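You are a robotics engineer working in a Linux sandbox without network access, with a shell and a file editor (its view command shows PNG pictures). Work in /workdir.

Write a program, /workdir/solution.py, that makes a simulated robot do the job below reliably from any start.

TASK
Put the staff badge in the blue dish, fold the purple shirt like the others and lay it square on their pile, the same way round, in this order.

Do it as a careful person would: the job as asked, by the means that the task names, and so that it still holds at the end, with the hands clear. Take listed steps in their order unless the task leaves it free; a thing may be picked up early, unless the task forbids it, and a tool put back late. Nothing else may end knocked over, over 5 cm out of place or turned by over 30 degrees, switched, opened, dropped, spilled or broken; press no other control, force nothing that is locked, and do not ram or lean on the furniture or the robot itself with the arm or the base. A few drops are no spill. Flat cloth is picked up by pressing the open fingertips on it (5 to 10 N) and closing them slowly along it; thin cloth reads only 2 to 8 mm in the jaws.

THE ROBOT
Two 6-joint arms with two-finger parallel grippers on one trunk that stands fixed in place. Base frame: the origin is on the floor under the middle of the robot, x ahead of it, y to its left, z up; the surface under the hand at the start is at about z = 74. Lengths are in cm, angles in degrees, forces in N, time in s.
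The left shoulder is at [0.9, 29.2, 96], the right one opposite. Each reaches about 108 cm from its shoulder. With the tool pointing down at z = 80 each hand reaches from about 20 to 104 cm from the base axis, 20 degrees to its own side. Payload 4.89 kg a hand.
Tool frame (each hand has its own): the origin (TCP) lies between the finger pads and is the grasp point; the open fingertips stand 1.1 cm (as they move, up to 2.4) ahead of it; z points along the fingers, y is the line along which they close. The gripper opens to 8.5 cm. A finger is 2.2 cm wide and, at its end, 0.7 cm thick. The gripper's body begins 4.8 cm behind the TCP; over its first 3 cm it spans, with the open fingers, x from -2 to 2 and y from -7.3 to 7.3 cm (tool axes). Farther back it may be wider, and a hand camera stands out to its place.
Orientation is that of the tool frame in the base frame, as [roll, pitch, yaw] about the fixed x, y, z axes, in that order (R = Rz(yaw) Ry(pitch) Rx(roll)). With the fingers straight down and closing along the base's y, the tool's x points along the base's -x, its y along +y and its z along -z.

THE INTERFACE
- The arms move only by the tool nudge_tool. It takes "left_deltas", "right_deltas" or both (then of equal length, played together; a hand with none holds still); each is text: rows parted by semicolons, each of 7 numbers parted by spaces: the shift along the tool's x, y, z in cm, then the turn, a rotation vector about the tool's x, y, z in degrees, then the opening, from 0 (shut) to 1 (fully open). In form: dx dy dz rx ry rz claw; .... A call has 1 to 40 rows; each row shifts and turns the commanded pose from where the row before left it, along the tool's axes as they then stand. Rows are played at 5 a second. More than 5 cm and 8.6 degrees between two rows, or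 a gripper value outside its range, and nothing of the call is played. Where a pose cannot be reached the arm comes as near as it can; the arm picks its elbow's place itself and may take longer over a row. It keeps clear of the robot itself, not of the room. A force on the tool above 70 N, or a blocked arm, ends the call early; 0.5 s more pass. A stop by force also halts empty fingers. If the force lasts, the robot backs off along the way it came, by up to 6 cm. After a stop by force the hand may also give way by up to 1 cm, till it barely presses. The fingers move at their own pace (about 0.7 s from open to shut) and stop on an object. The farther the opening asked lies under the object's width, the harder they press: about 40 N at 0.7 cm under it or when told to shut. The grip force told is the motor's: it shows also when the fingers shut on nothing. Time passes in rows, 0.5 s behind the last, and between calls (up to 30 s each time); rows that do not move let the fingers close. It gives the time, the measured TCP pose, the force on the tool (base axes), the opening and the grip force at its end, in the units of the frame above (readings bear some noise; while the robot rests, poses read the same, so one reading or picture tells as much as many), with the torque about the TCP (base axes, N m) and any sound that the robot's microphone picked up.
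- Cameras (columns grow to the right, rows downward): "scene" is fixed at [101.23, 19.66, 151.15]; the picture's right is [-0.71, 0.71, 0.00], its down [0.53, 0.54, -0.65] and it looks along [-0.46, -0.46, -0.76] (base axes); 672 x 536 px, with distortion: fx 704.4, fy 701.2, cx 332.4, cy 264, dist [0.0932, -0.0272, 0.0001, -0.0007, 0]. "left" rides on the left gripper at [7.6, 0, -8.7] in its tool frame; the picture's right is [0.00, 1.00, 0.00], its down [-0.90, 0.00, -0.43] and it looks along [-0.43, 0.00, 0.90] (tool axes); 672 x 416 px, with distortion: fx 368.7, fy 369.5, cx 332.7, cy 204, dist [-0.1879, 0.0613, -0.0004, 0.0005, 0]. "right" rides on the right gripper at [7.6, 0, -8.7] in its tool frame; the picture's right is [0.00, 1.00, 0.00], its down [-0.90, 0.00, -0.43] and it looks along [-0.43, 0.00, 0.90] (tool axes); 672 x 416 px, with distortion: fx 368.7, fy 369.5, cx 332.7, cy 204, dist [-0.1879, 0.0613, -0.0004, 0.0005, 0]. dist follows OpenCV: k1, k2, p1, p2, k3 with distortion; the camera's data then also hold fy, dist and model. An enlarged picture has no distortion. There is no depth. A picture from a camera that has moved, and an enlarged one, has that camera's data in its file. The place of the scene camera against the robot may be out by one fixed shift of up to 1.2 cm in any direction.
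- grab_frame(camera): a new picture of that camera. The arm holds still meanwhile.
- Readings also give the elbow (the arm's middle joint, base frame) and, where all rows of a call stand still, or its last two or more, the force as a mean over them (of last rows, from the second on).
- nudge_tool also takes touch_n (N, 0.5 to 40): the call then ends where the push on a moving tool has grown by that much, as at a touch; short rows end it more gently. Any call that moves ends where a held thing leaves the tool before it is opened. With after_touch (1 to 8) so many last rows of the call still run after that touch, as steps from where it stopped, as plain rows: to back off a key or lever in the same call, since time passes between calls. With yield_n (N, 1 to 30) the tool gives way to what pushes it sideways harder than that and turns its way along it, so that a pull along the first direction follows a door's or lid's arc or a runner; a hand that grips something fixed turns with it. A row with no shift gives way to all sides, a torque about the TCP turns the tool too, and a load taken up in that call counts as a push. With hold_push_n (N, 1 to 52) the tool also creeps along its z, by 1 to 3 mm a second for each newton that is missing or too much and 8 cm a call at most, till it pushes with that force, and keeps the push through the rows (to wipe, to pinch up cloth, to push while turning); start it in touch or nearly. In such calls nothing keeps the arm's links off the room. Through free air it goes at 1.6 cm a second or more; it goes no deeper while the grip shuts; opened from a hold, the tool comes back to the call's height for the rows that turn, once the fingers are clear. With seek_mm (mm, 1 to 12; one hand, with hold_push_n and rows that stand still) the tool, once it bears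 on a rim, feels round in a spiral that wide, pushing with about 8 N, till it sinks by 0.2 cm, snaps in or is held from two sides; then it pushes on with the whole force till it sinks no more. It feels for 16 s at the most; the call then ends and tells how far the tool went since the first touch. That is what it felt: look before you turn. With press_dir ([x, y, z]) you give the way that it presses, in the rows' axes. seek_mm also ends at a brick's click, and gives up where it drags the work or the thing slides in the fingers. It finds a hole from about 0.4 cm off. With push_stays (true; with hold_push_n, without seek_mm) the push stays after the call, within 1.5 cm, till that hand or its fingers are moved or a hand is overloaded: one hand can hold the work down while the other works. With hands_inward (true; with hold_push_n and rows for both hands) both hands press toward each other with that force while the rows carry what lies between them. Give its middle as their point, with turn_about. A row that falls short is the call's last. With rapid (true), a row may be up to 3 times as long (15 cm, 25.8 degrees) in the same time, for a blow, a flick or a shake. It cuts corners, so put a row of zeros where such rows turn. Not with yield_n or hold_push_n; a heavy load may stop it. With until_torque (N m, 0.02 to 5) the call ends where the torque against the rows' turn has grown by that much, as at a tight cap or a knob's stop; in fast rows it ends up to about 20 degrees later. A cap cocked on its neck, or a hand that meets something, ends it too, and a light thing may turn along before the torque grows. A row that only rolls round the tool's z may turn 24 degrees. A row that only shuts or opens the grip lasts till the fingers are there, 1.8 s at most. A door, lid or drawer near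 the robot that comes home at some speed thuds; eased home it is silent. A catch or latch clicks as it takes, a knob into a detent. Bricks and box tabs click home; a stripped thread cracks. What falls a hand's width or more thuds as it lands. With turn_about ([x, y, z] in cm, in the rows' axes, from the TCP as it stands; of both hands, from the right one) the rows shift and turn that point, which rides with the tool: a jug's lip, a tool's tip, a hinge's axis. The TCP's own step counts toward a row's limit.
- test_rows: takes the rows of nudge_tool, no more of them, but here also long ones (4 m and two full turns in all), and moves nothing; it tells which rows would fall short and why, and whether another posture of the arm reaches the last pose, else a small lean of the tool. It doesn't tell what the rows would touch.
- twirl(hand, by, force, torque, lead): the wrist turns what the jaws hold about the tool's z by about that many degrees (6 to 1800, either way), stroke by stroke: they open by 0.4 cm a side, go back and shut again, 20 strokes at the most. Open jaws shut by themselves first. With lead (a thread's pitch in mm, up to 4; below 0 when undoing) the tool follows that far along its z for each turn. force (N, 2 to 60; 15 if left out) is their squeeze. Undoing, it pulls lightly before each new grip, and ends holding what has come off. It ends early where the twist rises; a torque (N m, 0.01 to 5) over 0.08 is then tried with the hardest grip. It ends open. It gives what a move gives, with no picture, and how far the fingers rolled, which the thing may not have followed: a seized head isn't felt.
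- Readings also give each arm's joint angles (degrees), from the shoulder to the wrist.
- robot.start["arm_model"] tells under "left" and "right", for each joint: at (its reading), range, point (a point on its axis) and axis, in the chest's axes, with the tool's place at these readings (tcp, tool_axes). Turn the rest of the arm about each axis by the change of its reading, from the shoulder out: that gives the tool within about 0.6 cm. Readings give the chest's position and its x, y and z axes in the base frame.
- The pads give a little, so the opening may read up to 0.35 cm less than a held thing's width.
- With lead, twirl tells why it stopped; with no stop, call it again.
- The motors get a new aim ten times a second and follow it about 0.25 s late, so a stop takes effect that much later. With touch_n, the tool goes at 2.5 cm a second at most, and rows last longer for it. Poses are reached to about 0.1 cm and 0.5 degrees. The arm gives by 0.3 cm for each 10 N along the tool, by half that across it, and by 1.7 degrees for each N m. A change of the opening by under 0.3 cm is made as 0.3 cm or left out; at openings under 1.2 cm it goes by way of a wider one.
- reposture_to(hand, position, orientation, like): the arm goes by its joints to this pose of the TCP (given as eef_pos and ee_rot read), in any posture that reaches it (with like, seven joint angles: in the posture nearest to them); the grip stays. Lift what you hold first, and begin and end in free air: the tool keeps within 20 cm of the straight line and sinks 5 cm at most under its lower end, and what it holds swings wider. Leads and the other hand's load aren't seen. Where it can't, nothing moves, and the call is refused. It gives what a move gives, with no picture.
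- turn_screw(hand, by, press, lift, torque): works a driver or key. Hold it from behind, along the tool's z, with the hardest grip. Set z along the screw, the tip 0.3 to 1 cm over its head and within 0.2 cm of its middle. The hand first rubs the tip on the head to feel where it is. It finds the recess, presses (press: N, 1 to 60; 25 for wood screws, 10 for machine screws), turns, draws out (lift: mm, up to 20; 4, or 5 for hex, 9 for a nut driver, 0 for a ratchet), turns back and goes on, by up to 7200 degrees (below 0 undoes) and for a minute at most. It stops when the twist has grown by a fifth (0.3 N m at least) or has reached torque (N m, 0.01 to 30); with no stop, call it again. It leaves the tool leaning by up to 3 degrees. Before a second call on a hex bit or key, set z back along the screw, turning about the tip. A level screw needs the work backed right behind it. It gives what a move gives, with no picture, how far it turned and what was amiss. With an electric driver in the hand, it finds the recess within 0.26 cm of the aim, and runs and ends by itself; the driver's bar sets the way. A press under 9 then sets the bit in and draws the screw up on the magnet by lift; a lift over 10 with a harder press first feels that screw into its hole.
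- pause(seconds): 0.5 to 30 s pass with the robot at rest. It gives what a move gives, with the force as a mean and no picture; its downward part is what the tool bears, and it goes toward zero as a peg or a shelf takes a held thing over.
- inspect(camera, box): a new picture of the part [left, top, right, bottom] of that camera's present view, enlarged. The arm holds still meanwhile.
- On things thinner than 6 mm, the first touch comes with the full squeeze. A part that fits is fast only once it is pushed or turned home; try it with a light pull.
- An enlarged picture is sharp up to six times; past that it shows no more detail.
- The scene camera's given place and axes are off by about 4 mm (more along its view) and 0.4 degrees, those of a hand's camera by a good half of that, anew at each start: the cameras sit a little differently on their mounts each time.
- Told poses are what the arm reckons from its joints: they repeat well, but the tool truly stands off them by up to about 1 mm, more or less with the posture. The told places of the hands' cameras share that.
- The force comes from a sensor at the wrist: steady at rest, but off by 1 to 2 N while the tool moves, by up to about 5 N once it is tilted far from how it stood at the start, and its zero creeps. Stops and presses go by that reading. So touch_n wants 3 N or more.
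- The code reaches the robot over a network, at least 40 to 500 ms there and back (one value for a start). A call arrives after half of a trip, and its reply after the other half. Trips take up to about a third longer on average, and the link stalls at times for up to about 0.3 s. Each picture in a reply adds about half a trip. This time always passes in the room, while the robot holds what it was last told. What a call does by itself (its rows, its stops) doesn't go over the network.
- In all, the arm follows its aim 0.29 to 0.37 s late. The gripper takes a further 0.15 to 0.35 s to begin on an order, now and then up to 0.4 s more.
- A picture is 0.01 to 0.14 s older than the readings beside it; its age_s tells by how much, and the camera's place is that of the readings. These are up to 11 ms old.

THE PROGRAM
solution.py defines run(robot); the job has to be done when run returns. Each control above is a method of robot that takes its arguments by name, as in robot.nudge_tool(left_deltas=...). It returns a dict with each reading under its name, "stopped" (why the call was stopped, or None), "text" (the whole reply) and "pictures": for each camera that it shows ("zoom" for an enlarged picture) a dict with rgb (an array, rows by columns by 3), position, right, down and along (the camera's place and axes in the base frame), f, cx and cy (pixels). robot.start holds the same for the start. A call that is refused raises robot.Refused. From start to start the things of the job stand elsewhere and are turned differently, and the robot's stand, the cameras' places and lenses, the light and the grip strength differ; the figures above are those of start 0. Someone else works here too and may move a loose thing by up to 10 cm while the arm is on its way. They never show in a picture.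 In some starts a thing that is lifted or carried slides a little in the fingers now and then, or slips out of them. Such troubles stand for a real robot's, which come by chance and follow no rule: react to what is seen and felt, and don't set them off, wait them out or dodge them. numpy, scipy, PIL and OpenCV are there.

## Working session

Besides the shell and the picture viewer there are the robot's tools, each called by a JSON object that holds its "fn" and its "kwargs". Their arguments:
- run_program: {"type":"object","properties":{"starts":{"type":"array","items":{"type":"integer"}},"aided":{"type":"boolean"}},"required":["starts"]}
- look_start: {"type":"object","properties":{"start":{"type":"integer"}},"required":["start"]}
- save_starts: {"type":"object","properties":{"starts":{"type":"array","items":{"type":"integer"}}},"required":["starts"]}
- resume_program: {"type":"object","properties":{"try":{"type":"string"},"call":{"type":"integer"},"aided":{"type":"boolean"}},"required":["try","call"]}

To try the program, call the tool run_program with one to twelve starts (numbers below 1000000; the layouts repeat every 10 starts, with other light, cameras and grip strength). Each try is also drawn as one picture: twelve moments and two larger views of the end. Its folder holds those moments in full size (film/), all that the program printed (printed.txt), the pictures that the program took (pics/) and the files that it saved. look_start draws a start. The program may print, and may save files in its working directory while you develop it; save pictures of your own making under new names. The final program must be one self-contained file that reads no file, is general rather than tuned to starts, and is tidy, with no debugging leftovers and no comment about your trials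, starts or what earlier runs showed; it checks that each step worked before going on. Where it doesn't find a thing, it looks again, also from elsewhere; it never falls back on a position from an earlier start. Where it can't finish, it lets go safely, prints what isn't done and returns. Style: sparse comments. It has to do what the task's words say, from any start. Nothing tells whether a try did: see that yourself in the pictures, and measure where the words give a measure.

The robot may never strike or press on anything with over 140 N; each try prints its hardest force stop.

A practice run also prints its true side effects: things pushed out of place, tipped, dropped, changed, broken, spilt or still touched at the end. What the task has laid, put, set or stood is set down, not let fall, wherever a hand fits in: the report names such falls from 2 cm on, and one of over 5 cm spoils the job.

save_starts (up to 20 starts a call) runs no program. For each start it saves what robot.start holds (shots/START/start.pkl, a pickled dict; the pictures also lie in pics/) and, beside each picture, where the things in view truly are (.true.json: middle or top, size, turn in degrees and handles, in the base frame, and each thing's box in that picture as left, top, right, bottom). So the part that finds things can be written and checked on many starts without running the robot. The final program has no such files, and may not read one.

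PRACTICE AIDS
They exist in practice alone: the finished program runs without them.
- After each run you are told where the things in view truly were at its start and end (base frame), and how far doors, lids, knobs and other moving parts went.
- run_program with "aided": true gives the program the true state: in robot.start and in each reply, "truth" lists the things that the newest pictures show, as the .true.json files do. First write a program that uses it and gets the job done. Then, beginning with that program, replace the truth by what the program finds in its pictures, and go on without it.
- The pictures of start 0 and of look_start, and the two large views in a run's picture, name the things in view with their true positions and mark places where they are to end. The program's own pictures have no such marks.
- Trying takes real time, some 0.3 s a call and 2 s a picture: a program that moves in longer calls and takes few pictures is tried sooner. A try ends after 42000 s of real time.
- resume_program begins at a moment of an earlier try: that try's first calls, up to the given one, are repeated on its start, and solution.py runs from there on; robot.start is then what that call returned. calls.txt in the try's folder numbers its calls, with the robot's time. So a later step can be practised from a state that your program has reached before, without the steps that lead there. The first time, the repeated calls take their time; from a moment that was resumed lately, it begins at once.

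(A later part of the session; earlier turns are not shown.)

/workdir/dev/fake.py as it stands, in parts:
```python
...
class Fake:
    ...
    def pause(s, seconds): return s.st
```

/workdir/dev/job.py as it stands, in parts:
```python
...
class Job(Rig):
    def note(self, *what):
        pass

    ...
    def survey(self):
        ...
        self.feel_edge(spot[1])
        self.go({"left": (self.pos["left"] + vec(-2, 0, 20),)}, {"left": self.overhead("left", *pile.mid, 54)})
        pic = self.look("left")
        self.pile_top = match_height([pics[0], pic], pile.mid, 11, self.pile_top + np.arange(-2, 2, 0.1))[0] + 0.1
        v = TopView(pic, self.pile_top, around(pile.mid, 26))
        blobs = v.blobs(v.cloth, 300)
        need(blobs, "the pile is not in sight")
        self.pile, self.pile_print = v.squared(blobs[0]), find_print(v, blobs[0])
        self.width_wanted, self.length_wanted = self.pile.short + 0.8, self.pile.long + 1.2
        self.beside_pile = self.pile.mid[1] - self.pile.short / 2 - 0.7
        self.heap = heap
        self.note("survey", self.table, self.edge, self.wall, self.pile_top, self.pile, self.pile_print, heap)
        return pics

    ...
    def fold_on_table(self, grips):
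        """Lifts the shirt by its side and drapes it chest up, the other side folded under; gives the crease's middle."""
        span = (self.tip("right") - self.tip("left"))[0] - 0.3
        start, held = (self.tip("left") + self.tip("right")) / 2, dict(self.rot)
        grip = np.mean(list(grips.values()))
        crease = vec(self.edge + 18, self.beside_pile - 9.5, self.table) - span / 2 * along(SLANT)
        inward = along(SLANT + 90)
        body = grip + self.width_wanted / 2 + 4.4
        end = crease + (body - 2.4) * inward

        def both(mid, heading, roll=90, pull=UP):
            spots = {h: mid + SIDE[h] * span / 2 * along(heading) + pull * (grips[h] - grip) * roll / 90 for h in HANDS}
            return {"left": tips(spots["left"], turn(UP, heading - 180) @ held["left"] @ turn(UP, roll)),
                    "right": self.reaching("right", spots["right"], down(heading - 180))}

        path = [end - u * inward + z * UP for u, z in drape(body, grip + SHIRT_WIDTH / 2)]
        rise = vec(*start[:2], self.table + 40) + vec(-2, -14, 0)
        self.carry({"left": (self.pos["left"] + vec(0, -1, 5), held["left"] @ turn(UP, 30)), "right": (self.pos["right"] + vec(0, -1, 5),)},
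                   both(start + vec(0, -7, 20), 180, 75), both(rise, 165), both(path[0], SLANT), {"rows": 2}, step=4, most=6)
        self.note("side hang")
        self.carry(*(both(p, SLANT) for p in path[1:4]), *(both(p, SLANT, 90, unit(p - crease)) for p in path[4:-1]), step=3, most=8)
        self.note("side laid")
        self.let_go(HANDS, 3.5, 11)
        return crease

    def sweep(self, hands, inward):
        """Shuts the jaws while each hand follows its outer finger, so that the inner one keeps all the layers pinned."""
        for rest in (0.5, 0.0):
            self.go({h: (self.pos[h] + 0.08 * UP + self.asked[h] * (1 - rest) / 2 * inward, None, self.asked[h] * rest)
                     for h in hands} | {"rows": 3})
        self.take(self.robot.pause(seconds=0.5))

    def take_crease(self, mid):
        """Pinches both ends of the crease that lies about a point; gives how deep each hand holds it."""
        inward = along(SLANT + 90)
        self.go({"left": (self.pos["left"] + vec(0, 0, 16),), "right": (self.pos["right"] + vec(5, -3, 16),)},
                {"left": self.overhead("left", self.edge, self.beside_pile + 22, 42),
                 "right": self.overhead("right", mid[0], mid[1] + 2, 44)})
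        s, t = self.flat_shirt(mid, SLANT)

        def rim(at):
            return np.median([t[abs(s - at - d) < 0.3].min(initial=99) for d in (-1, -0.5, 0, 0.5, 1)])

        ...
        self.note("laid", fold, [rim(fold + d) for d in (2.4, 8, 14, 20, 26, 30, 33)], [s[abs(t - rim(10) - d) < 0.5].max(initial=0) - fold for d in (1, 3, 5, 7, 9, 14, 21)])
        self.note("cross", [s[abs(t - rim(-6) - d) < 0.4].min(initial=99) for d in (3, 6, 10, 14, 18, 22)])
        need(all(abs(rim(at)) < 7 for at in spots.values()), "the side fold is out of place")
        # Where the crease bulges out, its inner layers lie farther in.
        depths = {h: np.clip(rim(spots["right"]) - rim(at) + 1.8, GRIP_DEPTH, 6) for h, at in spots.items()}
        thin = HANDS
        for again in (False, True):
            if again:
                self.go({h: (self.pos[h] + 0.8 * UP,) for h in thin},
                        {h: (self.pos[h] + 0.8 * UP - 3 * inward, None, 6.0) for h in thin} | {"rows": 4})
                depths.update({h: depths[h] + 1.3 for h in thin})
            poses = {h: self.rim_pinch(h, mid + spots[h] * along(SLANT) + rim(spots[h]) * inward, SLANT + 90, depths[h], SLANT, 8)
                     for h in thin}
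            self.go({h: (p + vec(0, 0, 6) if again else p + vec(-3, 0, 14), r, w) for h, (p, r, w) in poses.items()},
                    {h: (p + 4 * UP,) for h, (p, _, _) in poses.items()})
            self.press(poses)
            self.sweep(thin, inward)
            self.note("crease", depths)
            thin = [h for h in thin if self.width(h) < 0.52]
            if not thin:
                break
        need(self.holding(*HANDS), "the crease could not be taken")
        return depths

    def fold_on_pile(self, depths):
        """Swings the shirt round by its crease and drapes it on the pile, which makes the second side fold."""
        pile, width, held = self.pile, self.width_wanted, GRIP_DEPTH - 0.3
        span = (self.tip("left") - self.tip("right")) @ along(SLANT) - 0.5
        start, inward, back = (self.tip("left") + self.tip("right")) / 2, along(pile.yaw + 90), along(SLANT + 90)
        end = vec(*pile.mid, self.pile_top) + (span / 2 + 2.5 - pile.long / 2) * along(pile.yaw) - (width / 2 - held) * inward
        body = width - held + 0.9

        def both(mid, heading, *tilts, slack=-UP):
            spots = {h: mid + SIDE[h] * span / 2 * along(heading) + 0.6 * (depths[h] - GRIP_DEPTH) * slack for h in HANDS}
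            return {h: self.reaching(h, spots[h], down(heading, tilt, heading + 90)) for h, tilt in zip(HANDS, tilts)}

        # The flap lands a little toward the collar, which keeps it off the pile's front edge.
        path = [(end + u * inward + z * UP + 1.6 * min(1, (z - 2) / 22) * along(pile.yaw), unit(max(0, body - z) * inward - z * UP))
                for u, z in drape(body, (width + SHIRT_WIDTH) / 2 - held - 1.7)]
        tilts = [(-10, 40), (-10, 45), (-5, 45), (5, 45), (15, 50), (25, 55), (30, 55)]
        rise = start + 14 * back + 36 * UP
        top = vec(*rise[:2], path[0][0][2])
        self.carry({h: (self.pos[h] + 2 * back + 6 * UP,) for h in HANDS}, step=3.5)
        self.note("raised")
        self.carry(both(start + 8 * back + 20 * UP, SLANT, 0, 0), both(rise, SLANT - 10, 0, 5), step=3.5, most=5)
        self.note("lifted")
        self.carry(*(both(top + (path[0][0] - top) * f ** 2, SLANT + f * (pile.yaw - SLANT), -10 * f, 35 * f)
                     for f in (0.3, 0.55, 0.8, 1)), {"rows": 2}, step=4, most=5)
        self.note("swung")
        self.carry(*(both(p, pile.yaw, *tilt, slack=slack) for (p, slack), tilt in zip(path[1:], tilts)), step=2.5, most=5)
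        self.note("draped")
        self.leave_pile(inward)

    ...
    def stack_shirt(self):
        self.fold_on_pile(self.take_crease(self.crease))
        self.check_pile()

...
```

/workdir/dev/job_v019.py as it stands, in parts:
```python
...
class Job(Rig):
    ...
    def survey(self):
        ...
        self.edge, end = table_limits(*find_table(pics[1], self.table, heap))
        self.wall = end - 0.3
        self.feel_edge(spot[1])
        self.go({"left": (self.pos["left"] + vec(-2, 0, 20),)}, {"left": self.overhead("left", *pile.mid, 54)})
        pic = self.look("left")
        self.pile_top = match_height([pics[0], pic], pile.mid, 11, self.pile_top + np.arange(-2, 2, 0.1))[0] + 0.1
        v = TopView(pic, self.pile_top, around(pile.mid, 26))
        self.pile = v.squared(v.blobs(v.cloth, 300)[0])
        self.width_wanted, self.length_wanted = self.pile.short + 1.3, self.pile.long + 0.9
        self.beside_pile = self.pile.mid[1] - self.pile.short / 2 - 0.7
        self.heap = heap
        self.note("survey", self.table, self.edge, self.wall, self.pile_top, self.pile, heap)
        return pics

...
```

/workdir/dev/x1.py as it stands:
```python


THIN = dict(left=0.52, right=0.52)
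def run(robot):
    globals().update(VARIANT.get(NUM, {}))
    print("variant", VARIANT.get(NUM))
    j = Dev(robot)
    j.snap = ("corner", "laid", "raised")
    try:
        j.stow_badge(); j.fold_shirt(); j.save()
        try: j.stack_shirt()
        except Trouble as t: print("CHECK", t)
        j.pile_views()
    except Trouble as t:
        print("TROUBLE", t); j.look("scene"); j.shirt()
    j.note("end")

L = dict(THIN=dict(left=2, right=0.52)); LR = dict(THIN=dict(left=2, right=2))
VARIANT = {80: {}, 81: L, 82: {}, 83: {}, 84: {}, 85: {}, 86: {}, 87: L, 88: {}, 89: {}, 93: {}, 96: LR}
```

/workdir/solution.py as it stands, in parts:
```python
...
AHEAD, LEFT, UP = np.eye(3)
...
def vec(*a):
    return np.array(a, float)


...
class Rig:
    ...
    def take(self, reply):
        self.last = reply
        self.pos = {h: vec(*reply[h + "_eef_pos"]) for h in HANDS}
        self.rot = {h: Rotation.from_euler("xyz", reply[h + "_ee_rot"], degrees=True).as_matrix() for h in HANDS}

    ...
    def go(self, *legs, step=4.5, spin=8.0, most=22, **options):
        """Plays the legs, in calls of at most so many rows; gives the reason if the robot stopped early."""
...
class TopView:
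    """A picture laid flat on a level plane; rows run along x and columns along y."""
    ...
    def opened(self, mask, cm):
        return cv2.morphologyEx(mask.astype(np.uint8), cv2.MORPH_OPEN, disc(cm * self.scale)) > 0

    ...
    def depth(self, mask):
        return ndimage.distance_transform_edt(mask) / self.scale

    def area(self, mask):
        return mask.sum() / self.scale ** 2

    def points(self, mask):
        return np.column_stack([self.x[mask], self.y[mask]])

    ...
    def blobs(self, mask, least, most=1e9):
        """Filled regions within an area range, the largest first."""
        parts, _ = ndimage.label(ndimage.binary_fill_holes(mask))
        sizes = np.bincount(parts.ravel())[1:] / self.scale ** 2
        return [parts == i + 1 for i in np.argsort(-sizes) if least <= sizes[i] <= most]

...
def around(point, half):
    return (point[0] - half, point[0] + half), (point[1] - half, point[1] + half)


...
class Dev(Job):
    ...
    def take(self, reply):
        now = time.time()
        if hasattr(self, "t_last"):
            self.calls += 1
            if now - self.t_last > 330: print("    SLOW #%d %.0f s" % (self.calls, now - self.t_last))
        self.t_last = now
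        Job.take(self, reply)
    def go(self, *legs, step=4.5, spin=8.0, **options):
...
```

View /workdir/tmp/m.png

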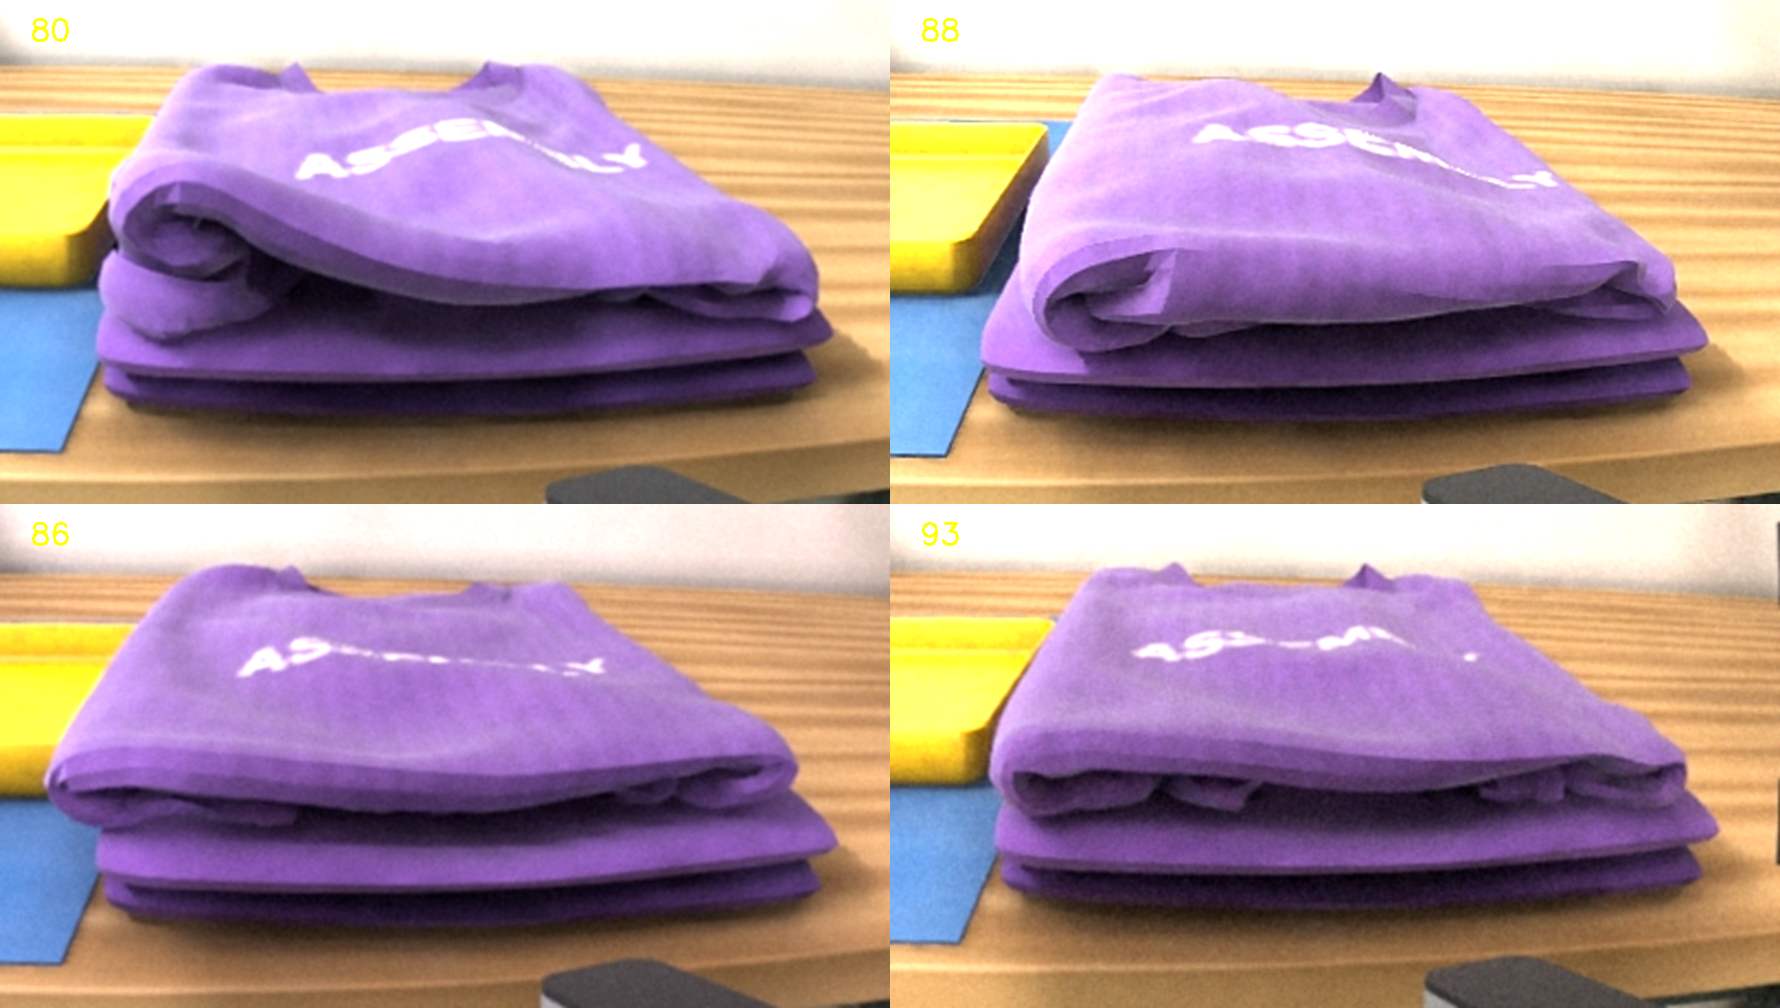

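View /workdir/runs/023_start80/film.png

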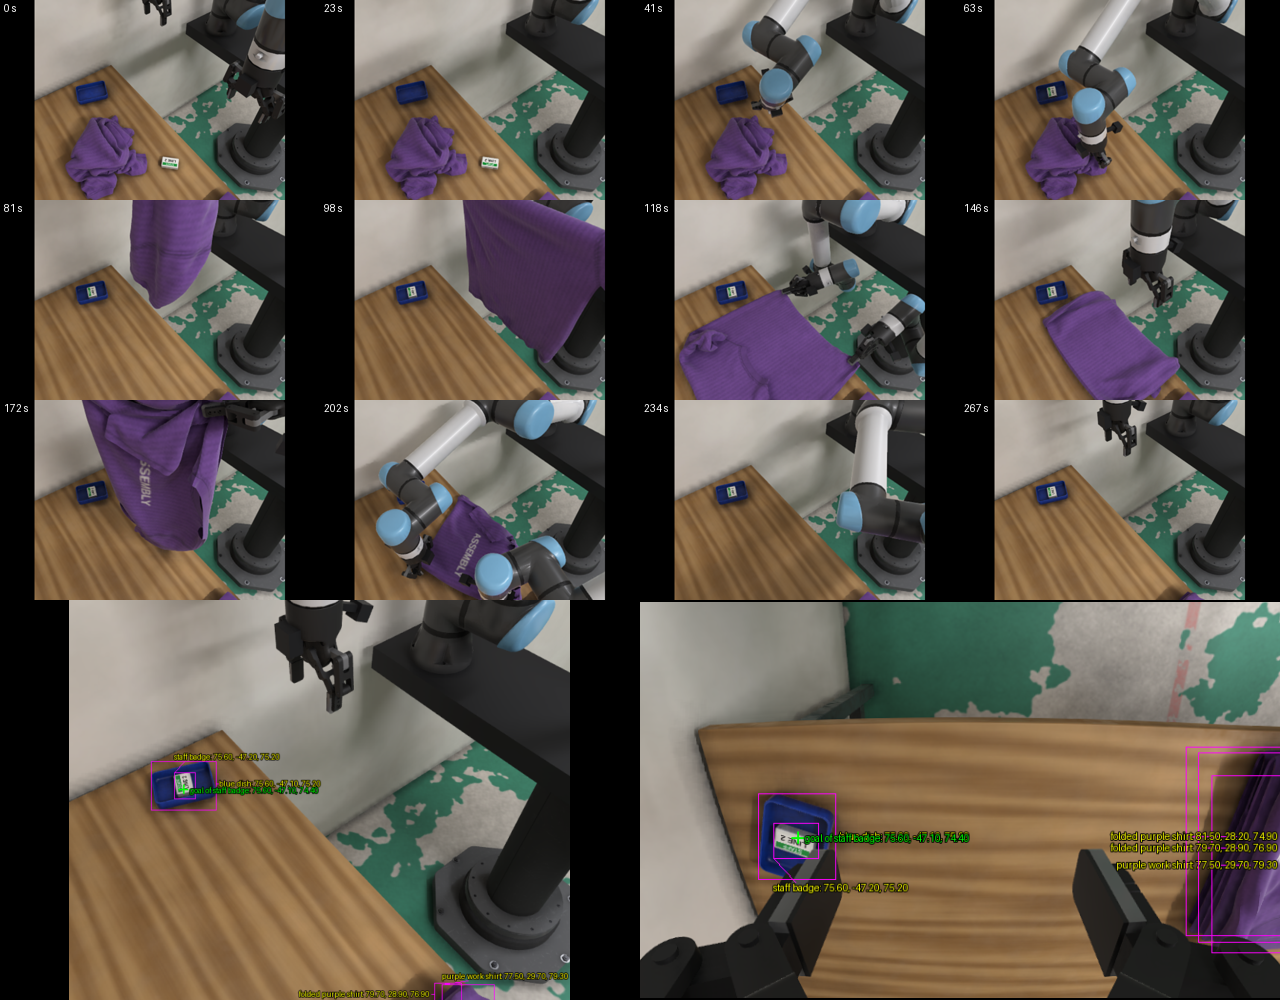

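```bash
cd /workdir/dev; cp job.py job_v023.py; python3 - <<'EOF'
s=open('job.py').read()
def rep(a,b,cnt=1):
    global s
    assert s.count(a)==cnt,(a,s.count(a))
    s=s.replace(a,b)
rep('self.pile.long + 1.2','self.pile.long + 0.9')
rep('self.width_wanted / 2 + 4.4','self.width_wanted / 2 + 4.9')
rep('''        for rest in (0.5, 0.0):
            self.go({h: (self.pos[h] + 0.08 * UP + self.asked[h] * (1 - rest) / 2 * inward, None, self.asked[h] * rest)
                     for h in hands} | {"rows": 3})
        self.take(self.robot.pause(seconds=0.5))
''','''        for rest, rows in ((0.35, 4), (0.0, 2)):
            self.go({h: (self.pos[h] + 0.1 * UP + self.asked[h] * (1 - rest) / 2 * inward, None, self.asked[h] * rest)
                     for h in hands} | {"rows": rows})
        self.go({}, {h: (self.pos[h] + 1.2 * UP,) for h in hands})
''')
rep('''                self.go({h: (self.pos[h] + 0.8 * UP,) for h in thin},
                        {h: (self.pos[h] + 0.8 * UP - 3 * inward, None, 6.0) for h in thin} | {"rows": 4})
''','''                self.go({h: (self.pos[h] - 3 * inward, None, 6.0) for h in thin} | {"rows": 4})
''')
rep('gives how deep each hand holds it."""\n        inward','gives the grips\' depths and the shirt\'s length."""\n        inward')
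rep('''        return depths

    def fold_on_pile(self, depths):''','''        shoulder = s[abs(t - rim(spots["left"]) - 2) < 0.5].max(initial=0) - fold
        self.note("shoulder", shoulder)
        return depths, np.clip(shoulder + 0.6, self.pile.long - 2, self.pile.long + 2)

    def fold_on_pile(self, depths, length):''')
rep('GRIP_DEPTH - 0.3','GRIP_DEPTH - 0.9')
rep('(span / 2 + 2.5 - pile.long / 2)','(span / 2 + 2.5 - length / 2)')
rep('body = width - held + 0.9','body = width - held + 0.65')
rep('- held - 1.7)]','- held - 1.8)]')
rep('self.pos[h] + 2 * back + 6 * UP,','self.pos[h] + 2 * back + 5 * UP,')
rep('self.fold_on_pile(self.take_crease(self.crease))','self.fold_on_pile(*self.take_crease(self.crease))')
open('job.py','w').write(s)
EOF
cat > tp.py <<'EOF'
import glob, numpy as np
from cam import load as ld
G={}; exec(open('/workdir/solution.py').read(),G); globals().update({k:v for k,v in G.items() if k!='load'})
OFF={0:(0,0),1:(0,0),5:(0,0),2:(5,-5),7:(5,-5),3:(5,-15),4:(0,-10),6:(0,-10),8:(0,-10),9:(0,-10)}
for d in sorted(glob.glob('../runs/02[23]_start*')):
    n=int(d.split('start')[-1]); o=vec(*OFF[n%10])
    fs=sorted(glob.glob(d+'/pics/*_left.png')); out=[]
    for f,z in ((fs[2],77.4),(fs[-2],79.4)):
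        p=ld(f); p['on_hand']=True
        v=TopView(p,z,around(vec(79,28.9)+o,26)); b=v.blobs(v.opened(v.cloth,.5),150)
        if b:
            b=b[0]; inner=v.depth(b)>2
            for m in (inner&(v.light>np.median(v.light[b])+0.35), inner&(v.light>np.median(v.light[b])+0.15)&(v.b<np.median(v.b[b])-0.1)):
                out.append("%s %4.1f"%(np.round(np.median(v.points(m),0)-o,1) if m.any() else None, v.area(m)))
    print(n,*out,sep=' | ')
EOF
python3 tp.py
```

```text
60 | [74.8 29.4] 36.7 | [74.8 29.2] 53.0 | [74.5 29.4] 33.0 | [74.5 29.2] 46.4
61 | [75.5 29.6] 35.4 | [75.5 29.4] 52.0 | [77.2 30.9] 32.6 | [77.5 30.6] 45.1
63 | [74.8 27.4] 35.8 | [75.  27.6] 53.1 | None  0.0 | [81.6  7.6]  1.8
65 | [75.  29.9] 35.2 | [75.  29.4] 50.6 | [76.5 29.9] 29.2 | [76.5 30.2] 42.4
66 | [75.  27.6] 33.8 | [75.2 27.9] 50.9 | [73.5 32.2] 12.8 | [73.5 31.4] 25.5
67 | [74.8 28.9] 33.6 | [74.8 28.9] 51.4 | [75.8 27.6] 20.1 | [75.8 28.4] 36.1
68 | [75.  27.4] 34.8 | [75.  27.9] 52.1 | [74.9 29.5] 31.5 | [75.  29.9] 43.3
69 | [75.5 28.2] 33.6 | [75.5 28.2] 50.4 | [75.2 28.2] 27.6 | [75.2 27.9] 42.9
70 | [75.2 29.4] 34.8 | [75.5 29.2] 50.6 | [74.8 26.6] 29.8 | [75.  26.6] 43.4
72 | [74.5 28.9] 33.6 | [74.8 28.6] 50.5 | [74.  31.4] 28.6 | [74.  30.9] 41.7
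74 | [75.  27.9] 34.9 | [75.  28.2] 53.1 | [75.5 27.9] 31.2 | [75.5 28.4] 44.4
78 | [75.  27.6] 33.6 | [75.  28.2] 51.1 | [75.  28.6] 30.3 | [75.  29.2] 44.1
80 | [74.8 29.4] 35.7 | [75.  29.2] 52.4 | [75.2 28.4] 31.7 | [75.2 27.6] 45.0
81 | [75.  29.4] 35.4 | [75.2 28.9] 52.8 | None  0.0 | None  0.0
82 | [75.  29.4] 33.9 | [75.  29.2] 51.4 | [74.5 27.6] 28.8 | [74.5 28.4] 44.2
83 | [75.5 27.9] 35.4 | [75.5 28.2] 53.6 | None  0.0 | None  0.0
84 | [75.2 28.2] 34.1 | [75.2 28.4] 51.9 | [75.5 27.9] 31.3 | [75.5 28.4] 45.4
85 | [75.2 29.9] 34.7 | [75.5 29.6] 51.1 | [75.8 30.6] 29.8 | [75.8 30.6] 43.1
86 | [75.  28.3] 33.8 | [75.  28.4] 51.3 | [76.  28.9] 29.7 | [76.2 29.6] 44.2
87 | [74.8 29.2] 33.4 | [74.8 28.9] 50.2 | [74.5 28.4] 29.1 | [74.5 28.9] 43.4
88 | [74.8 27.9] 31.9 | [75.  28.3] 49.6 | [73.8 27.2] 25.2 | [73.8 26.6] 38.4
89 | [74.5 27.4] 34.2 | [74.5 27.6] 51.0 | [74.8 26.2] 29.2 | [74.8 26.6] 42.4
93 | [74.8 27.9] 34.2 | [74.8 27.9] 51.4 | [77.  28.9] 29.3 | [77.  29.2] 42.6
96 | [75.  28.2] 34.8 | [75.  28.2] 51.2 | [76.2 27.9] 29.4 | [76.2 27.9] 42.8
```

```bash
cd /workdir/dev; ls; cat build.sh; wc -l core.py vis.py job.py hook.py x1.py; cat core.py
```

```text
an.py
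base.py
build.sh
cam.py
chk.py
chk4.py
chk5.py
core.py
core_v019.py
core_v022.py
dbg.py
e1.py
e2.py
e3.py
e4.py
fake.py
fin.py
hook.py
hook_v022.py
job.py
job_v015.py
job_v017.py
job_v018.py
job_v019.py
job_v020.py
job_v021.py
job_v022.py
job_v023.py
kin.py
mk.py
mm.py
mont.py
ov.py
s1.py
st.py
st2.py
sv.py
t1.py
t2.py
t3.py
tb.py
th.py
tp.py
up.py
vis.py
vis_v018.py
vis_v022.py
x1.py
x1_v022.py
x2.py
#!/bin/bash
# build.sh dev | final
cd /workdir/dev
if [ "$1" = dev ]; then cat core.py vis.py job.py hook.py x1.py | sed -e 's/self.width(h) < 0.52/self.width(h) < THIN[h]/' > ../solution.py
else python3 final.py; fi
python3 -m py_compile ../solution.py && wc -l ../solution.py
  180 core.py
  268 vis.py
  670 job.py
   97 hook.py
   19 x1.py
 1234 total
import contextlib
import itertools
import math
from collections import namedtuple

import cv2
import numpy as np
from scipy import ndimage
from scipy.spatial.transform import Rotation

HANDS = ("left", "right")
SIDE = {"left": 1, "right": -1}
AHEAD, LEFT, UP = np.eye(3)
JAW = 8.5
CAM_AT = np.array([7.6, 0, -8.7])
CAM_AXES = np.array([[0, 1, 0], [-0.903, 0, -0.43], [-0.43, 0, 0.903]]).T


class Trouble(Exception):
    """A step did not work."""


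def vec(*a):
    return np.array(a, float)


def unit(v):
    return np.asarray(v, float) / (np.linalg.norm(v) + 1e-12)


def along(heading):
    return vec(math.cos(math.radians(heading)), math.sin(math.radians(heading)), 0)


def turn(axis, degrees):
    return Rotation.from_rotvec(unit(axis) * degrees, degrees=True).as_matrix()


def down(yaw=0.0, lean=0.0, toward=0.0):
    """Fingers down, turned by yaw about the vertical, their tips leaned toward a heading."""
    return turn(along(toward - 90), lean) @ turn(UP, yaw) @ np.diag([-1.0, 1.0, -1.0])


def facing(heading, lean, roll=0.0):
    """Fingers leaned toward a heading; at roll 0 the jaws are level and the camera is underneath."""
    return down(heading + roll, lean, heading)


def aim(eye, target, fingers=AHEAD):
    """The pose that has the hand camera look from eye at target, the fingers on the given side of the picture."""
    a = unit(target - eye)
    d = unit(fingers - a * (a @ fingers))
    r = Rotation.from_matrix(np.column_stack([np.cross(d, a), d, a]) @ CAM_AXES.T).as_matrix()
    return eye - r @ CAM_AT, r


def gaze(r, target, distance, rise=0.2):
    """The pose of orientation r that shows target above the fingers."""
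    return target - r @ (distance * unit(CAM_AXES @ (0, -rise, 1)) + CAM_AT), r


def reach(opening):
    """How far the fingertips stand ahead of the TCP."""
    return 2.4 - 5.7 * (1 - math.sqrt(1 - (max(0, opening / 2 - 0.62) / 5.7) ** 2))


def tips(point, r, opening=0.0):
    """The pose that has the middle of the fingertips at a point."""
    return point - r[:, 2] * reach(opening), r, opening


def lag(z, sag=3.0):
    """How much nearer a slack cloth's end is when it is held at a height than when it lies."""
    return math.sqrt(z * z + 2 * sag * z) - sag * math.acosh(1 + z / sag)


def posture(hand, p, r):
    """An arm's joint angles, its spare reach, and how far right its elbow or wrist gets."""
    mirror = vec(1, -SIDE[hand], 1)
    base = vec(6, -42, 96)
    z, x = r[:, 2] * mirror, r[:, 0] * mirror
    w = p * mirror - 24.2 * z - base
    radius = math.sqrt(max(w[0] ** 2 + w[1] ** 2 - 13.4 ** 2, 1e-6))
    q1 = math.degrees(math.atan2(w[1], w[0]) - math.atan2(13.4, radius))
    out, across = along(q1), along(q1 + 90)
    u = unit(np.cross(z, across))
    a, b = radius - 10 * u @ out, w[2] - 10 * u[2]
    span = math.hypot(a, b)
    q3 = math.acos(np.clip((span ** 2 - 42.5 ** 2 - 39.2 ** 2) / (2 * 42.5 * 39.2), -1, 1))
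    q2 = math.atan2(a, b) - math.atan2(39.2 * math.sin(q3), 42.5 + 39.2 * math.cos(q3))
    rest = [q2, q3, q2 + q3 - math.atan2(-u[2], u @ out), math.acos(np.clip(z @ across, -1, 1)),
            math.atan2(np.cross(-u, x) @ z, -u @ x)]
    right = min((base[1] + k * out[1]) * mirror[1] for k in (a, 42.5 * math.sin(q2)))
    return vec(q1, *np.degrees(rest)), 81.7 - span if radius > 6 else -99, right


def margin(hand, pose, wall):
    """Roughly how many cm a pose is clear of the arm's limits and of the wall."""
    q, spare, right = posture(hand, *pose[:2])
    return min(spare - 0.3, right - wall - 8, (159 - q[2]) / 3, (268 - q[3]) / 3, (q[3] + 60) / 3,
               (72 - abs(q[4] - 90)) / 3, (174 - abs(q[5])) / 3)


def turning(hand, start, end):
    """The turn between two poses as a function of progress, rolling the way the wrist allows."""
    (p, r), (q, s) = start[:2], end[:2]
    z = r.T @ s[:, 2]
    swing = unit(np.cross(UP, z)) * math.acos(np.clip(z[2], -1, 1))
    roll = Rotation.from_matrix(Rotation.from_rotvec(-swing).as_matrix() @ r.T @ s).as_rotvec(degrees=True)[2]

    def at(f):
        return r @ Rotation.from_rotvec(swing * f).as_matrix() @ turn(UP, roll * f)

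    if abs(roll) > 15:
        wrist = [posture(hand, p + f * (q - p), at(f))[0][5] for f in np.linspace(0, 1, 7)]
        if np.abs(np.diff(wrist)).max() > 200:
            roll -= math.copysign(360, roll)
    return at, math.hypot(math.degrees(np.linalg.norm(swing)), roll)


class Rig:
    """The robot, moved by legs: dicts of hand -> (position, orientation, opening), None where unchanged."""

    def __init__(self, robot):
        self.robot = robot
        self.take(robot.start)
        self.asked = {h: min(JAW, self.width(h)) if self.width(h) > 1.5 else 0.0 for h in HANDS}

    def take(self, reply):
        self.last = reply
        self.pos = {h: vec(*reply[h + "_eef_pos"]) for h in HANDS}
        self.rot = {h: Rotation.from_euler("xyz", reply[h + "_ee_rot"], degrees=True).as_matrix() for h in HANDS}

    def width(self, hand):
        return self.last[hand + "_grip_width"]

    def force(self, hand):
        return vec(*self.last[hand + "_wrist_force"])

    def tip(self, hand):
        return self.pos[hand] + self.rot[hand][:, 2] * reach(self.width(hand))

    def plan(self, legs, step, spin):
        state = {h: (self.pos[h], self.rot[h], self.asked[h]) for h in HANDS}
        path = {h: [] for h in HANDS if any(h in leg for leg in legs)}
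        for leg in legs:
            count, moves = leg.get("rows", 1), {}
            for h in path:
                goal = tuple(old if new is None else new for old, new in zip(state[h], (*leg.get(h, ()), *[None] * 3)))
                at, angle = turning(h, state[h], goal)
                far = np.linalg.norm(goal[0] - state[h][0])
                count = max(count, math.ceil(far / leg.get("step", step) - 1e-6), math.ceil(angle / spin - 1e-6))
                moves[h], state[h] = (state[h], goal, at), goal
            for h, ((p, _, c), (q, _, d), at) in moves.items():
                path[h] += [(p + f * (q - p), at(f), c + f * (d - c)) for f in np.arange(1, count + 1) / count]
        return path

    def rows(self, hand, poses):
        p, r, rows = self.pos[hand], self.rot[hand], []
        for q, s, opening in poses:
            row = (*r.T @ (q - p), *Rotation.from_matrix(r.T @ s).as_rotvec(degrees=True), np.clip(opening / JAW, 0, 1))
            rows.append(" ".join("%.3f" % v for v in row))
            p, r = q, s
        return "; ".join(rows)

    def go(self, *legs, step=4.5, spin=8.0, most=22, **options):
        """Plays the legs, in calls of at most so many rows; gives the reason if the robot stopped early."""
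        path = self.plan(legs, step, spin)
        count = max(map(len, path.values()))
        size = math.ceil(count / math.ceil(count / (40 if options else most)))
        for i in range(0, count, size):
            part = {h: poses[i:i + size] for h, poses in path.items()}
            self.take(self.robot.nudge_tool(**{h + "_deltas": self.rows(h, v) for h, v in part.items()}, **options))
            self.asked.update({h: poses[-1][2] for h, poses in part.items()})
            if self.last["stopped"]:
                return self.last["stopped"]

    def look(self, camera):
        pic = dict(self.robot.grab_frame(camera=camera)["pictures"][camera], on_hand=camera != "scene")
        return {**pic, **{k: vec(*pic[k]) for k in ("position", "right", "down", "along")}}
```

```bash
cd /workdir/dev; cat vis.py
```

```text
def project(pic, points):
    d = np.asarray(points, float) - pic["position"]
    depth = d @ pic["along"]
    x, y = (d @ pic[k] / np.maximum(depth, 1e-3) for k in ("right", "down"))
    r2 = x * x + y * y
    k1, k2, p1, p2, k3 = pic.get("dist", (0,) * 5)
    gain = 1 + r2 * (k1 + r2 * (k2 + r2 * k3))
    u = pic["f"] * (x * gain + 2 * p1 * x * y + p2 * (r2 + 2 * x * x)) + pic["cx"]
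    v = pic.get("fy", pic["f"]) * (y * gain + p1 * (r2 + 2 * y * y) + 2 * p2 * x * y) + pic["cy"]
    return np.where(((depth > 0.5) & (r2 < 1.9))[..., None], np.stack([u, v], -1), -1e3)


def rays(pic, pixels):
    lens = np.array([[pic["f"], 0, pic["cx"]], [0, pic.get("fy", pic["f"]), pic["cy"]], [0, 0, 1]])
    flat = cv2.undistortPoints(np.asarray(pixels, float).reshape(-1, 1, 2), lens, vec(*pic.get("dist", (0,) * 5)))[:, 0]
    d = flat[:, :1] * pic["right"] + flat[:, 1:] * pic["down"] + pic["along"]
    return d / np.linalg.norm(d, axis=1, keepdims=True)


def colours(pic):
    """Per pixel: log red/green, log blue/green, log brightness, and 1 where the fingers don't hide the view."""
    if "colours" not in pic:
        c = np.log(cv2.GaussianBlur(np.asarray(pic["rgb"], np.float32), (0, 0), 0.7) + 6)
        a, b, light = c[..., 0] - c[..., 1], c[..., 2] - c[..., 1], c.mean(-1)
        dull = (abs(a) < 0.2) & (abs(b) < 0.2) & (a - b < 0.3)
        dull[:225] = False
        parts, _ = ndimage.label(ndimage.binary_opening(dull, iterations=2))
        low = parts[-4]
        fingers = ndimage.binary_dilation(np.isin(parts, low[low > 0]), iterations=3) & pic.get("on_hand", False)
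        pic["colours"] = np.dstack([a, b, light, ~fingers]).astype(np.float32)
    return pic["colours"]


def purple(c):
    return (c[..., 0] > 0.12) & (c[..., 1] > 0.22)


def disc(radius):
    n = int(round(radius))
    return cv2.getStructuringElement(cv2.MORPH_ELLIPSE, (2 * n + 1, 2 * n + 1))


class TopView:
    """A picture laid flat on a level plane; rows run along x and columns along y."""

    def __init__(self, pic, z, box, scale=4):
        self.pic, self.z, self.scale = pic, z, scale
        self.x, self.y = np.meshgrid(*(np.arange(lo, hi, 1 / scale) for lo, hi in box), indexing="ij")
        uv = project(pic, np.dstack([self.x, self.y, np.full_like(self.x, z)])).astype(np.float32)
        c = cv2.remap(colours(pic), uv[..., 0], uv[..., 1], cv2.INTER_LINEAR)
        self.a, self.b, self.light = c[..., 0], c[..., 1], c[..., 2]
        self.seen = c[..., 3] > 0.9
        self.cloth = purple(c) & self.seen

    def opened(self, mask, cm):
        return cv2.morphologyEx(mask.astype(np.uint8), cv2.MORPH_OPEN, disc(cm * self.scale)) > 0

    def closed(self, mask, cm):
        return cv2.morphologyEx(mask.astype(np.uint8), cv2.MORPH_CLOSE, disc(cm * self.scale)) > 0

    def depth(self, mask):
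        return ndimage.distance_transform_edt(mask) / self.scale

    def area(self, mask):
        return mask.sum() / self.scale ** 2

    def points(self, mask):
        return np.column_stack([self.x[mask], self.y[mask]])

    def best(self, score):
        i = np.unravel_index(np.argmax(score), score.shape)
        return vec(self.x[i], self.y[i])

    def blobs(self, mask, least, most=1e9):
        """Filled regions within an area range, the largest first."""
        parts, _ = ndimage.label(ndimage.binary_fill_holes(mask))
        sizes = np.bincount(parts.ravel())[1:] / self.scale ** 2
        return [parts == i + 1 for i in np.argsort(-sizes) if least <= sizes[i] <= most]

    def whole(self, mask):
        rim = ndimage.binary_dilation(mask, iterations=2)
        return self.seen[rim].mean() > 0.995 and not (rim[[0, -1]].any() or rim[:, [0, -1]].any())

    def box(self, mask):
        """The tightest rectangle round a region; its yaw is that of the longer side."""
        mid, (p, q), angle = cv2.minAreaRect(self.points(mask).astype(np.float32))
        yaw = (angle + (0 if p >= q else 90) + 90) % 180 - 90
        long, short = max(p, q), min(p, q)
        return Box(vec(*mid), long, short, yaw, self.area(mask) / max(long * short, 1e-6))

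    def squared(self, mask):
        """A folded shirt's rectangle, turned as its two sides run."""
        b, points = self.box(mask), self.points(mask)
        mid, yaw = b.mid, b.yaw
        for _ in range(2):
            axes = np.array([along(yaw)[:2], along(yaw + 90)[:2]])
            s, t = axes @ (points - mid).T
            marks = np.linspace(-0.4, 0.33, 12) * b.long
            sides = np.array([np.percentile(t[abs(s - m) < 0.6], (0, 100)) for m in marks])
            slope, offset = np.polyfit(marks, sides.mean(1), 1)
            mid, yaw = mid + vec((s.min() + s.max()) / 2, offset) @ axes, yaw + math.degrees(slope)
        return Box(mid, np.ptp(s), np.median(np.diff(sides)), yaw, b.fill)


Box = namedtuple("Box", "mid long short yaw fill")
ROOM = ((35, 125), (-100, 80))


def around(point, half):
    return (point[0] - half, point[0] + half), (point[1] - half, point[1] + half)


def find_dish(pic, table, box):
    v = TopView(pic, table + 1.8, box, 4 if box[1][1] - box[1][0] > 40 else 10)
    blue = v.closed((v.a < 0.02) & (v.b > 0.3) & (v.b > 0.55 + 0.15 * v.a) & v.seen, 0.6)
    for blob in v.blobs(v.opened(ndimage.binary_fill_holes(blue), 1.0), 60, 190):
        b = v.box(blob)
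        if b.fill > 0.8 and b.long < 2 * b.short and v.whole(blob):
            return b


def find_badge(pic, z, box, plain=False):
    """The white block with a green band, its middle at height z."""
    v = TopView(pic, z, box, 5 if box[1][1] - box[1][0] > 40 else 12)
    green = (v.a < -0.12) & (v.b < 0.12) & v.seen
    warmth = v.a - v.b
    wood = (warmth > 0.3) & (v.a > 0.05) & v.seen
    if not wood.any():
        return None
    white = (abs(v.a) < 0.2) & (v.b < 0.27) & (warmth < np.median(warmth[wood]) - 0.26) & v.seen
    white &= v.light > np.median(v.light[wood]) + 0.1
    found = []
    for blob in v.blobs(v.opened(ndimage.binary_fill_holes(v.closed(green | white, 0.35)), 0.6), 8, 42):
        b = v.box(blob)
        if b.fill > 0.72 and 4.2 < b.long < 8.5 and b.short < 5.8 and (0.03 < green[blob].mean() < 0.5 or plain):
            found.append(b)
    return min(found, key=lambda b: abs(b.long / b.short - 1.6) / 4 - b.fill, default=None)


def find_band(pic, point):
    """The middle of the green band on a badge that is held about a point."""
    v = TopView(pic, point[2], around(point, 5), 12)
    bands = v.blobs(v.closed((v.a < -0.2) & (v.b < 0.05), 0.3), 2, 9)
    return vec(*v.box(bands[0]).mid, point[2]) if bands else point


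def find_table(pic, z, sample):
    """The table top's mask, by its colour next to a point on it."""
    v = TopView(pic, z, ROOM)
    near = (np.hypot(v.x - sample[0], v.y - sample[1]) < 22) & v.seen & ~v.cloth
    a, b = np.median(v.a[near]), np.median(v.b[near])
    top = v.opened((v.a > 0.4 * a) & (v.b < 0.62 * b) & (v.b > b - 0.35) & v.seen, 0.5)
    return v, max(v.blobs(top, 0), key=lambda m: (m & near).sum()) & top


def table_limits(v, top):
    """Where the table's front edge and its right end are."""
    cols = np.flatnonzero(top.sum(0) > 5 * v.scale)
    first = top[:, cols].argmax(0)
    clear = v.seen[np.maximum(first - 4, 0), cols]
    edge = np.percentile(v.x[first[clear], 0], 35)
    rows = np.flatnonzero((v.x[:, 0] > edge + 3) & (v.x[:, 0] < edge + 25) & top.any(1))
    return edge, np.percentile(v.y[0, top[rows].argmax(1)], 15)


def find_garments(pic, table):
    """The pile's rectangle and the middle of the loose shirt."""
    v = TopView(pic, table + 3, ROOM, 3)
    pile = heap = None
    for blob in v.blobs(v.opened(v.cloth, 0.7), 150):
        b = v.box(blob)
        if b.fill > 0.87 and v.whole(blob):
            pile = pile or b
        elif heap is None and b.fill < 0.84:
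            heap = v.points(blob).mean(0)
    return pile, heap


def match_height(pics, mid, half, heights):
    """The height at which two pictures agree best about a patch."""
    scores = []
    for z in heights:
        views = [TopView(p, z, around(mid, half), 3) for p in pics]
        both = views[0].seen & views[1].seen
        marks = [(v.light - cv2.GaussianBlur(v.light, (0, 0), 8))[both] for v in views]
        scores.append(np.corrcoef(*marks)[0, 1] if both.sum() > 200 else -1)
    return heights[int(np.argmax(scores))], max(scores)


def find_print(v, blob):
    """The middle of the lettering on a shirt, if it shows any."""
    marks = (v.depth(blob) > 2) & (v.light > np.median(v.light[blob]) + 0.35)
    return np.median(v.points(marks), 0) if v.area(marks) > 4 else None


def find_lobes(v, blob):
    """The middles of the parts that stick out of a heap, the nearest first."""
    bulk = v.opened(blob, 0.62 * v.depth(blob).max())
    depth = v.depth(blob)
    lobes = v.blobs(v.opened(blob & ~bulk, 1.0), 14)
    spots = [v.points(m & (depth > min(2.6, depth[m].max() - 0.4))).mean(0) for m in lobes]
    return sorted(spots, key=lambda p: p[0])


class SideView:
    """A picture laid on an upright plane through a spot; low is the lower outline of the cloth in it."""

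    def __init__(self, pic, spot, heading=None, heights=(60, 175)):
        self.eye, self.spot = pic["position"], vec(*spot[:2], 0)
        self.across = unit(np.cross(UP, self.spot - self.eye)) if heading is None else along(heading + 90)
        self.s, self.z = np.arange(-32, 32, 0.25), np.arange(*heights, 0.25)
        uv = project(pic, self.spot + self.s[:, None, None] * self.across + self.z[:, None] * UP).astype(np.float32)
        c = cv2.remap(colours(pic), uv[..., 0], uv[..., 1], cv2.INTER_LINEAR)
        self.seen = c[..., 3] > 0.9
        parts, count = ndimage.label(ndimage.binary_opening(purple(c) & self.seen))
        weight = ndimage.sum(np.ones_like(parts) * (self.z - self.z[0]), parts, range(1, count + 2))
        self.cloth = parts == 1 + np.argmax(weight)
        self.low = np.where(self.cloth.any(1), self.z[self.cloth.argmax(1)], np.inf)

    def point(self, i):
        return self.spot + self.s[i] * self.across + self.low[i] * UP

    def ray(self, i):
        return unit(self.point(i) - self.eye)

    def lobe(self, i, rise):
        """The first and last column of the lobe that ends in column i, up to a height above its end."""
        runs, _ = ndimage.label(self.low <= self.low[i] + rise)
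        return np.flatnonzero(runs == runs[i])[[0, -1]]

    def free(self, i):
        """How far up the lobe hangs apart from the rest."""
        return min(self.low[max(i - 22, 0):i + 1].max(), self.low[i:i + 23].max(), self.low[i] + 9) - self.low[i]

    def ends(self):
        """The columns in which the outline points down."""
        found = []
        for i in np.flatnonzero((self.low == ndimage.minimum_filter1d(self.low, 13)) & np.isfinite(self.low)):
            a, b = np.clip(self.lobe(i, 0.3), i - 6, i + 6)
            if self.seen[i, max(self.cloth[i].argmax() - 3, 0)] and all(abs((a + b) // 2 - k) > 7 for k in found):
                found.append((a + b) // 2)
        return found


End = namedtuple("End", "point free heading")


def hanging_ends(pics, axis):
    """The ends of a hanging cloth that several pictures share, the lowest first, each with its clearest view."""
    views = [SideView(p, axis) for p in pics]
    matches = []
    for columns in itertools.product(*(v.ends() + [None] for v in views)):
        used = [(v, i) for v, i in zip(views, columns) if i is not None]
        if len(used) > 1:
            sides = [(np.eye(3) - np.outer(v.ray(i), v.ray(i)), v.eye) for v, i in used]
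            point = np.linalg.solve(sum(m for m, _ in sides), sum(m @ eye for m, eye in sides))
            miss = max(np.linalg.norm(m @ (point - eye)) for m, eye in sides)
            if miss < 0.35 * len(used) + 0.3 and np.linalg.norm(point[:2] - axis) < 20:
                matches.append((miss - 2 * len(used), point, used))
    ends, taken = [], []
    for _, point, used in sorted(matches, key=lambda m: m[0]):
        if not any(u in taken for u in used):
            taken += used
            v, i = max(used, key=lambda u: u[0].free(u[1]))
            ends.append(End(point, v.free(i), math.degrees(math.atan2(*v.ray(i)[1::-1]))))
    return sorted(ends, key=lambda e: e.point[2])
```

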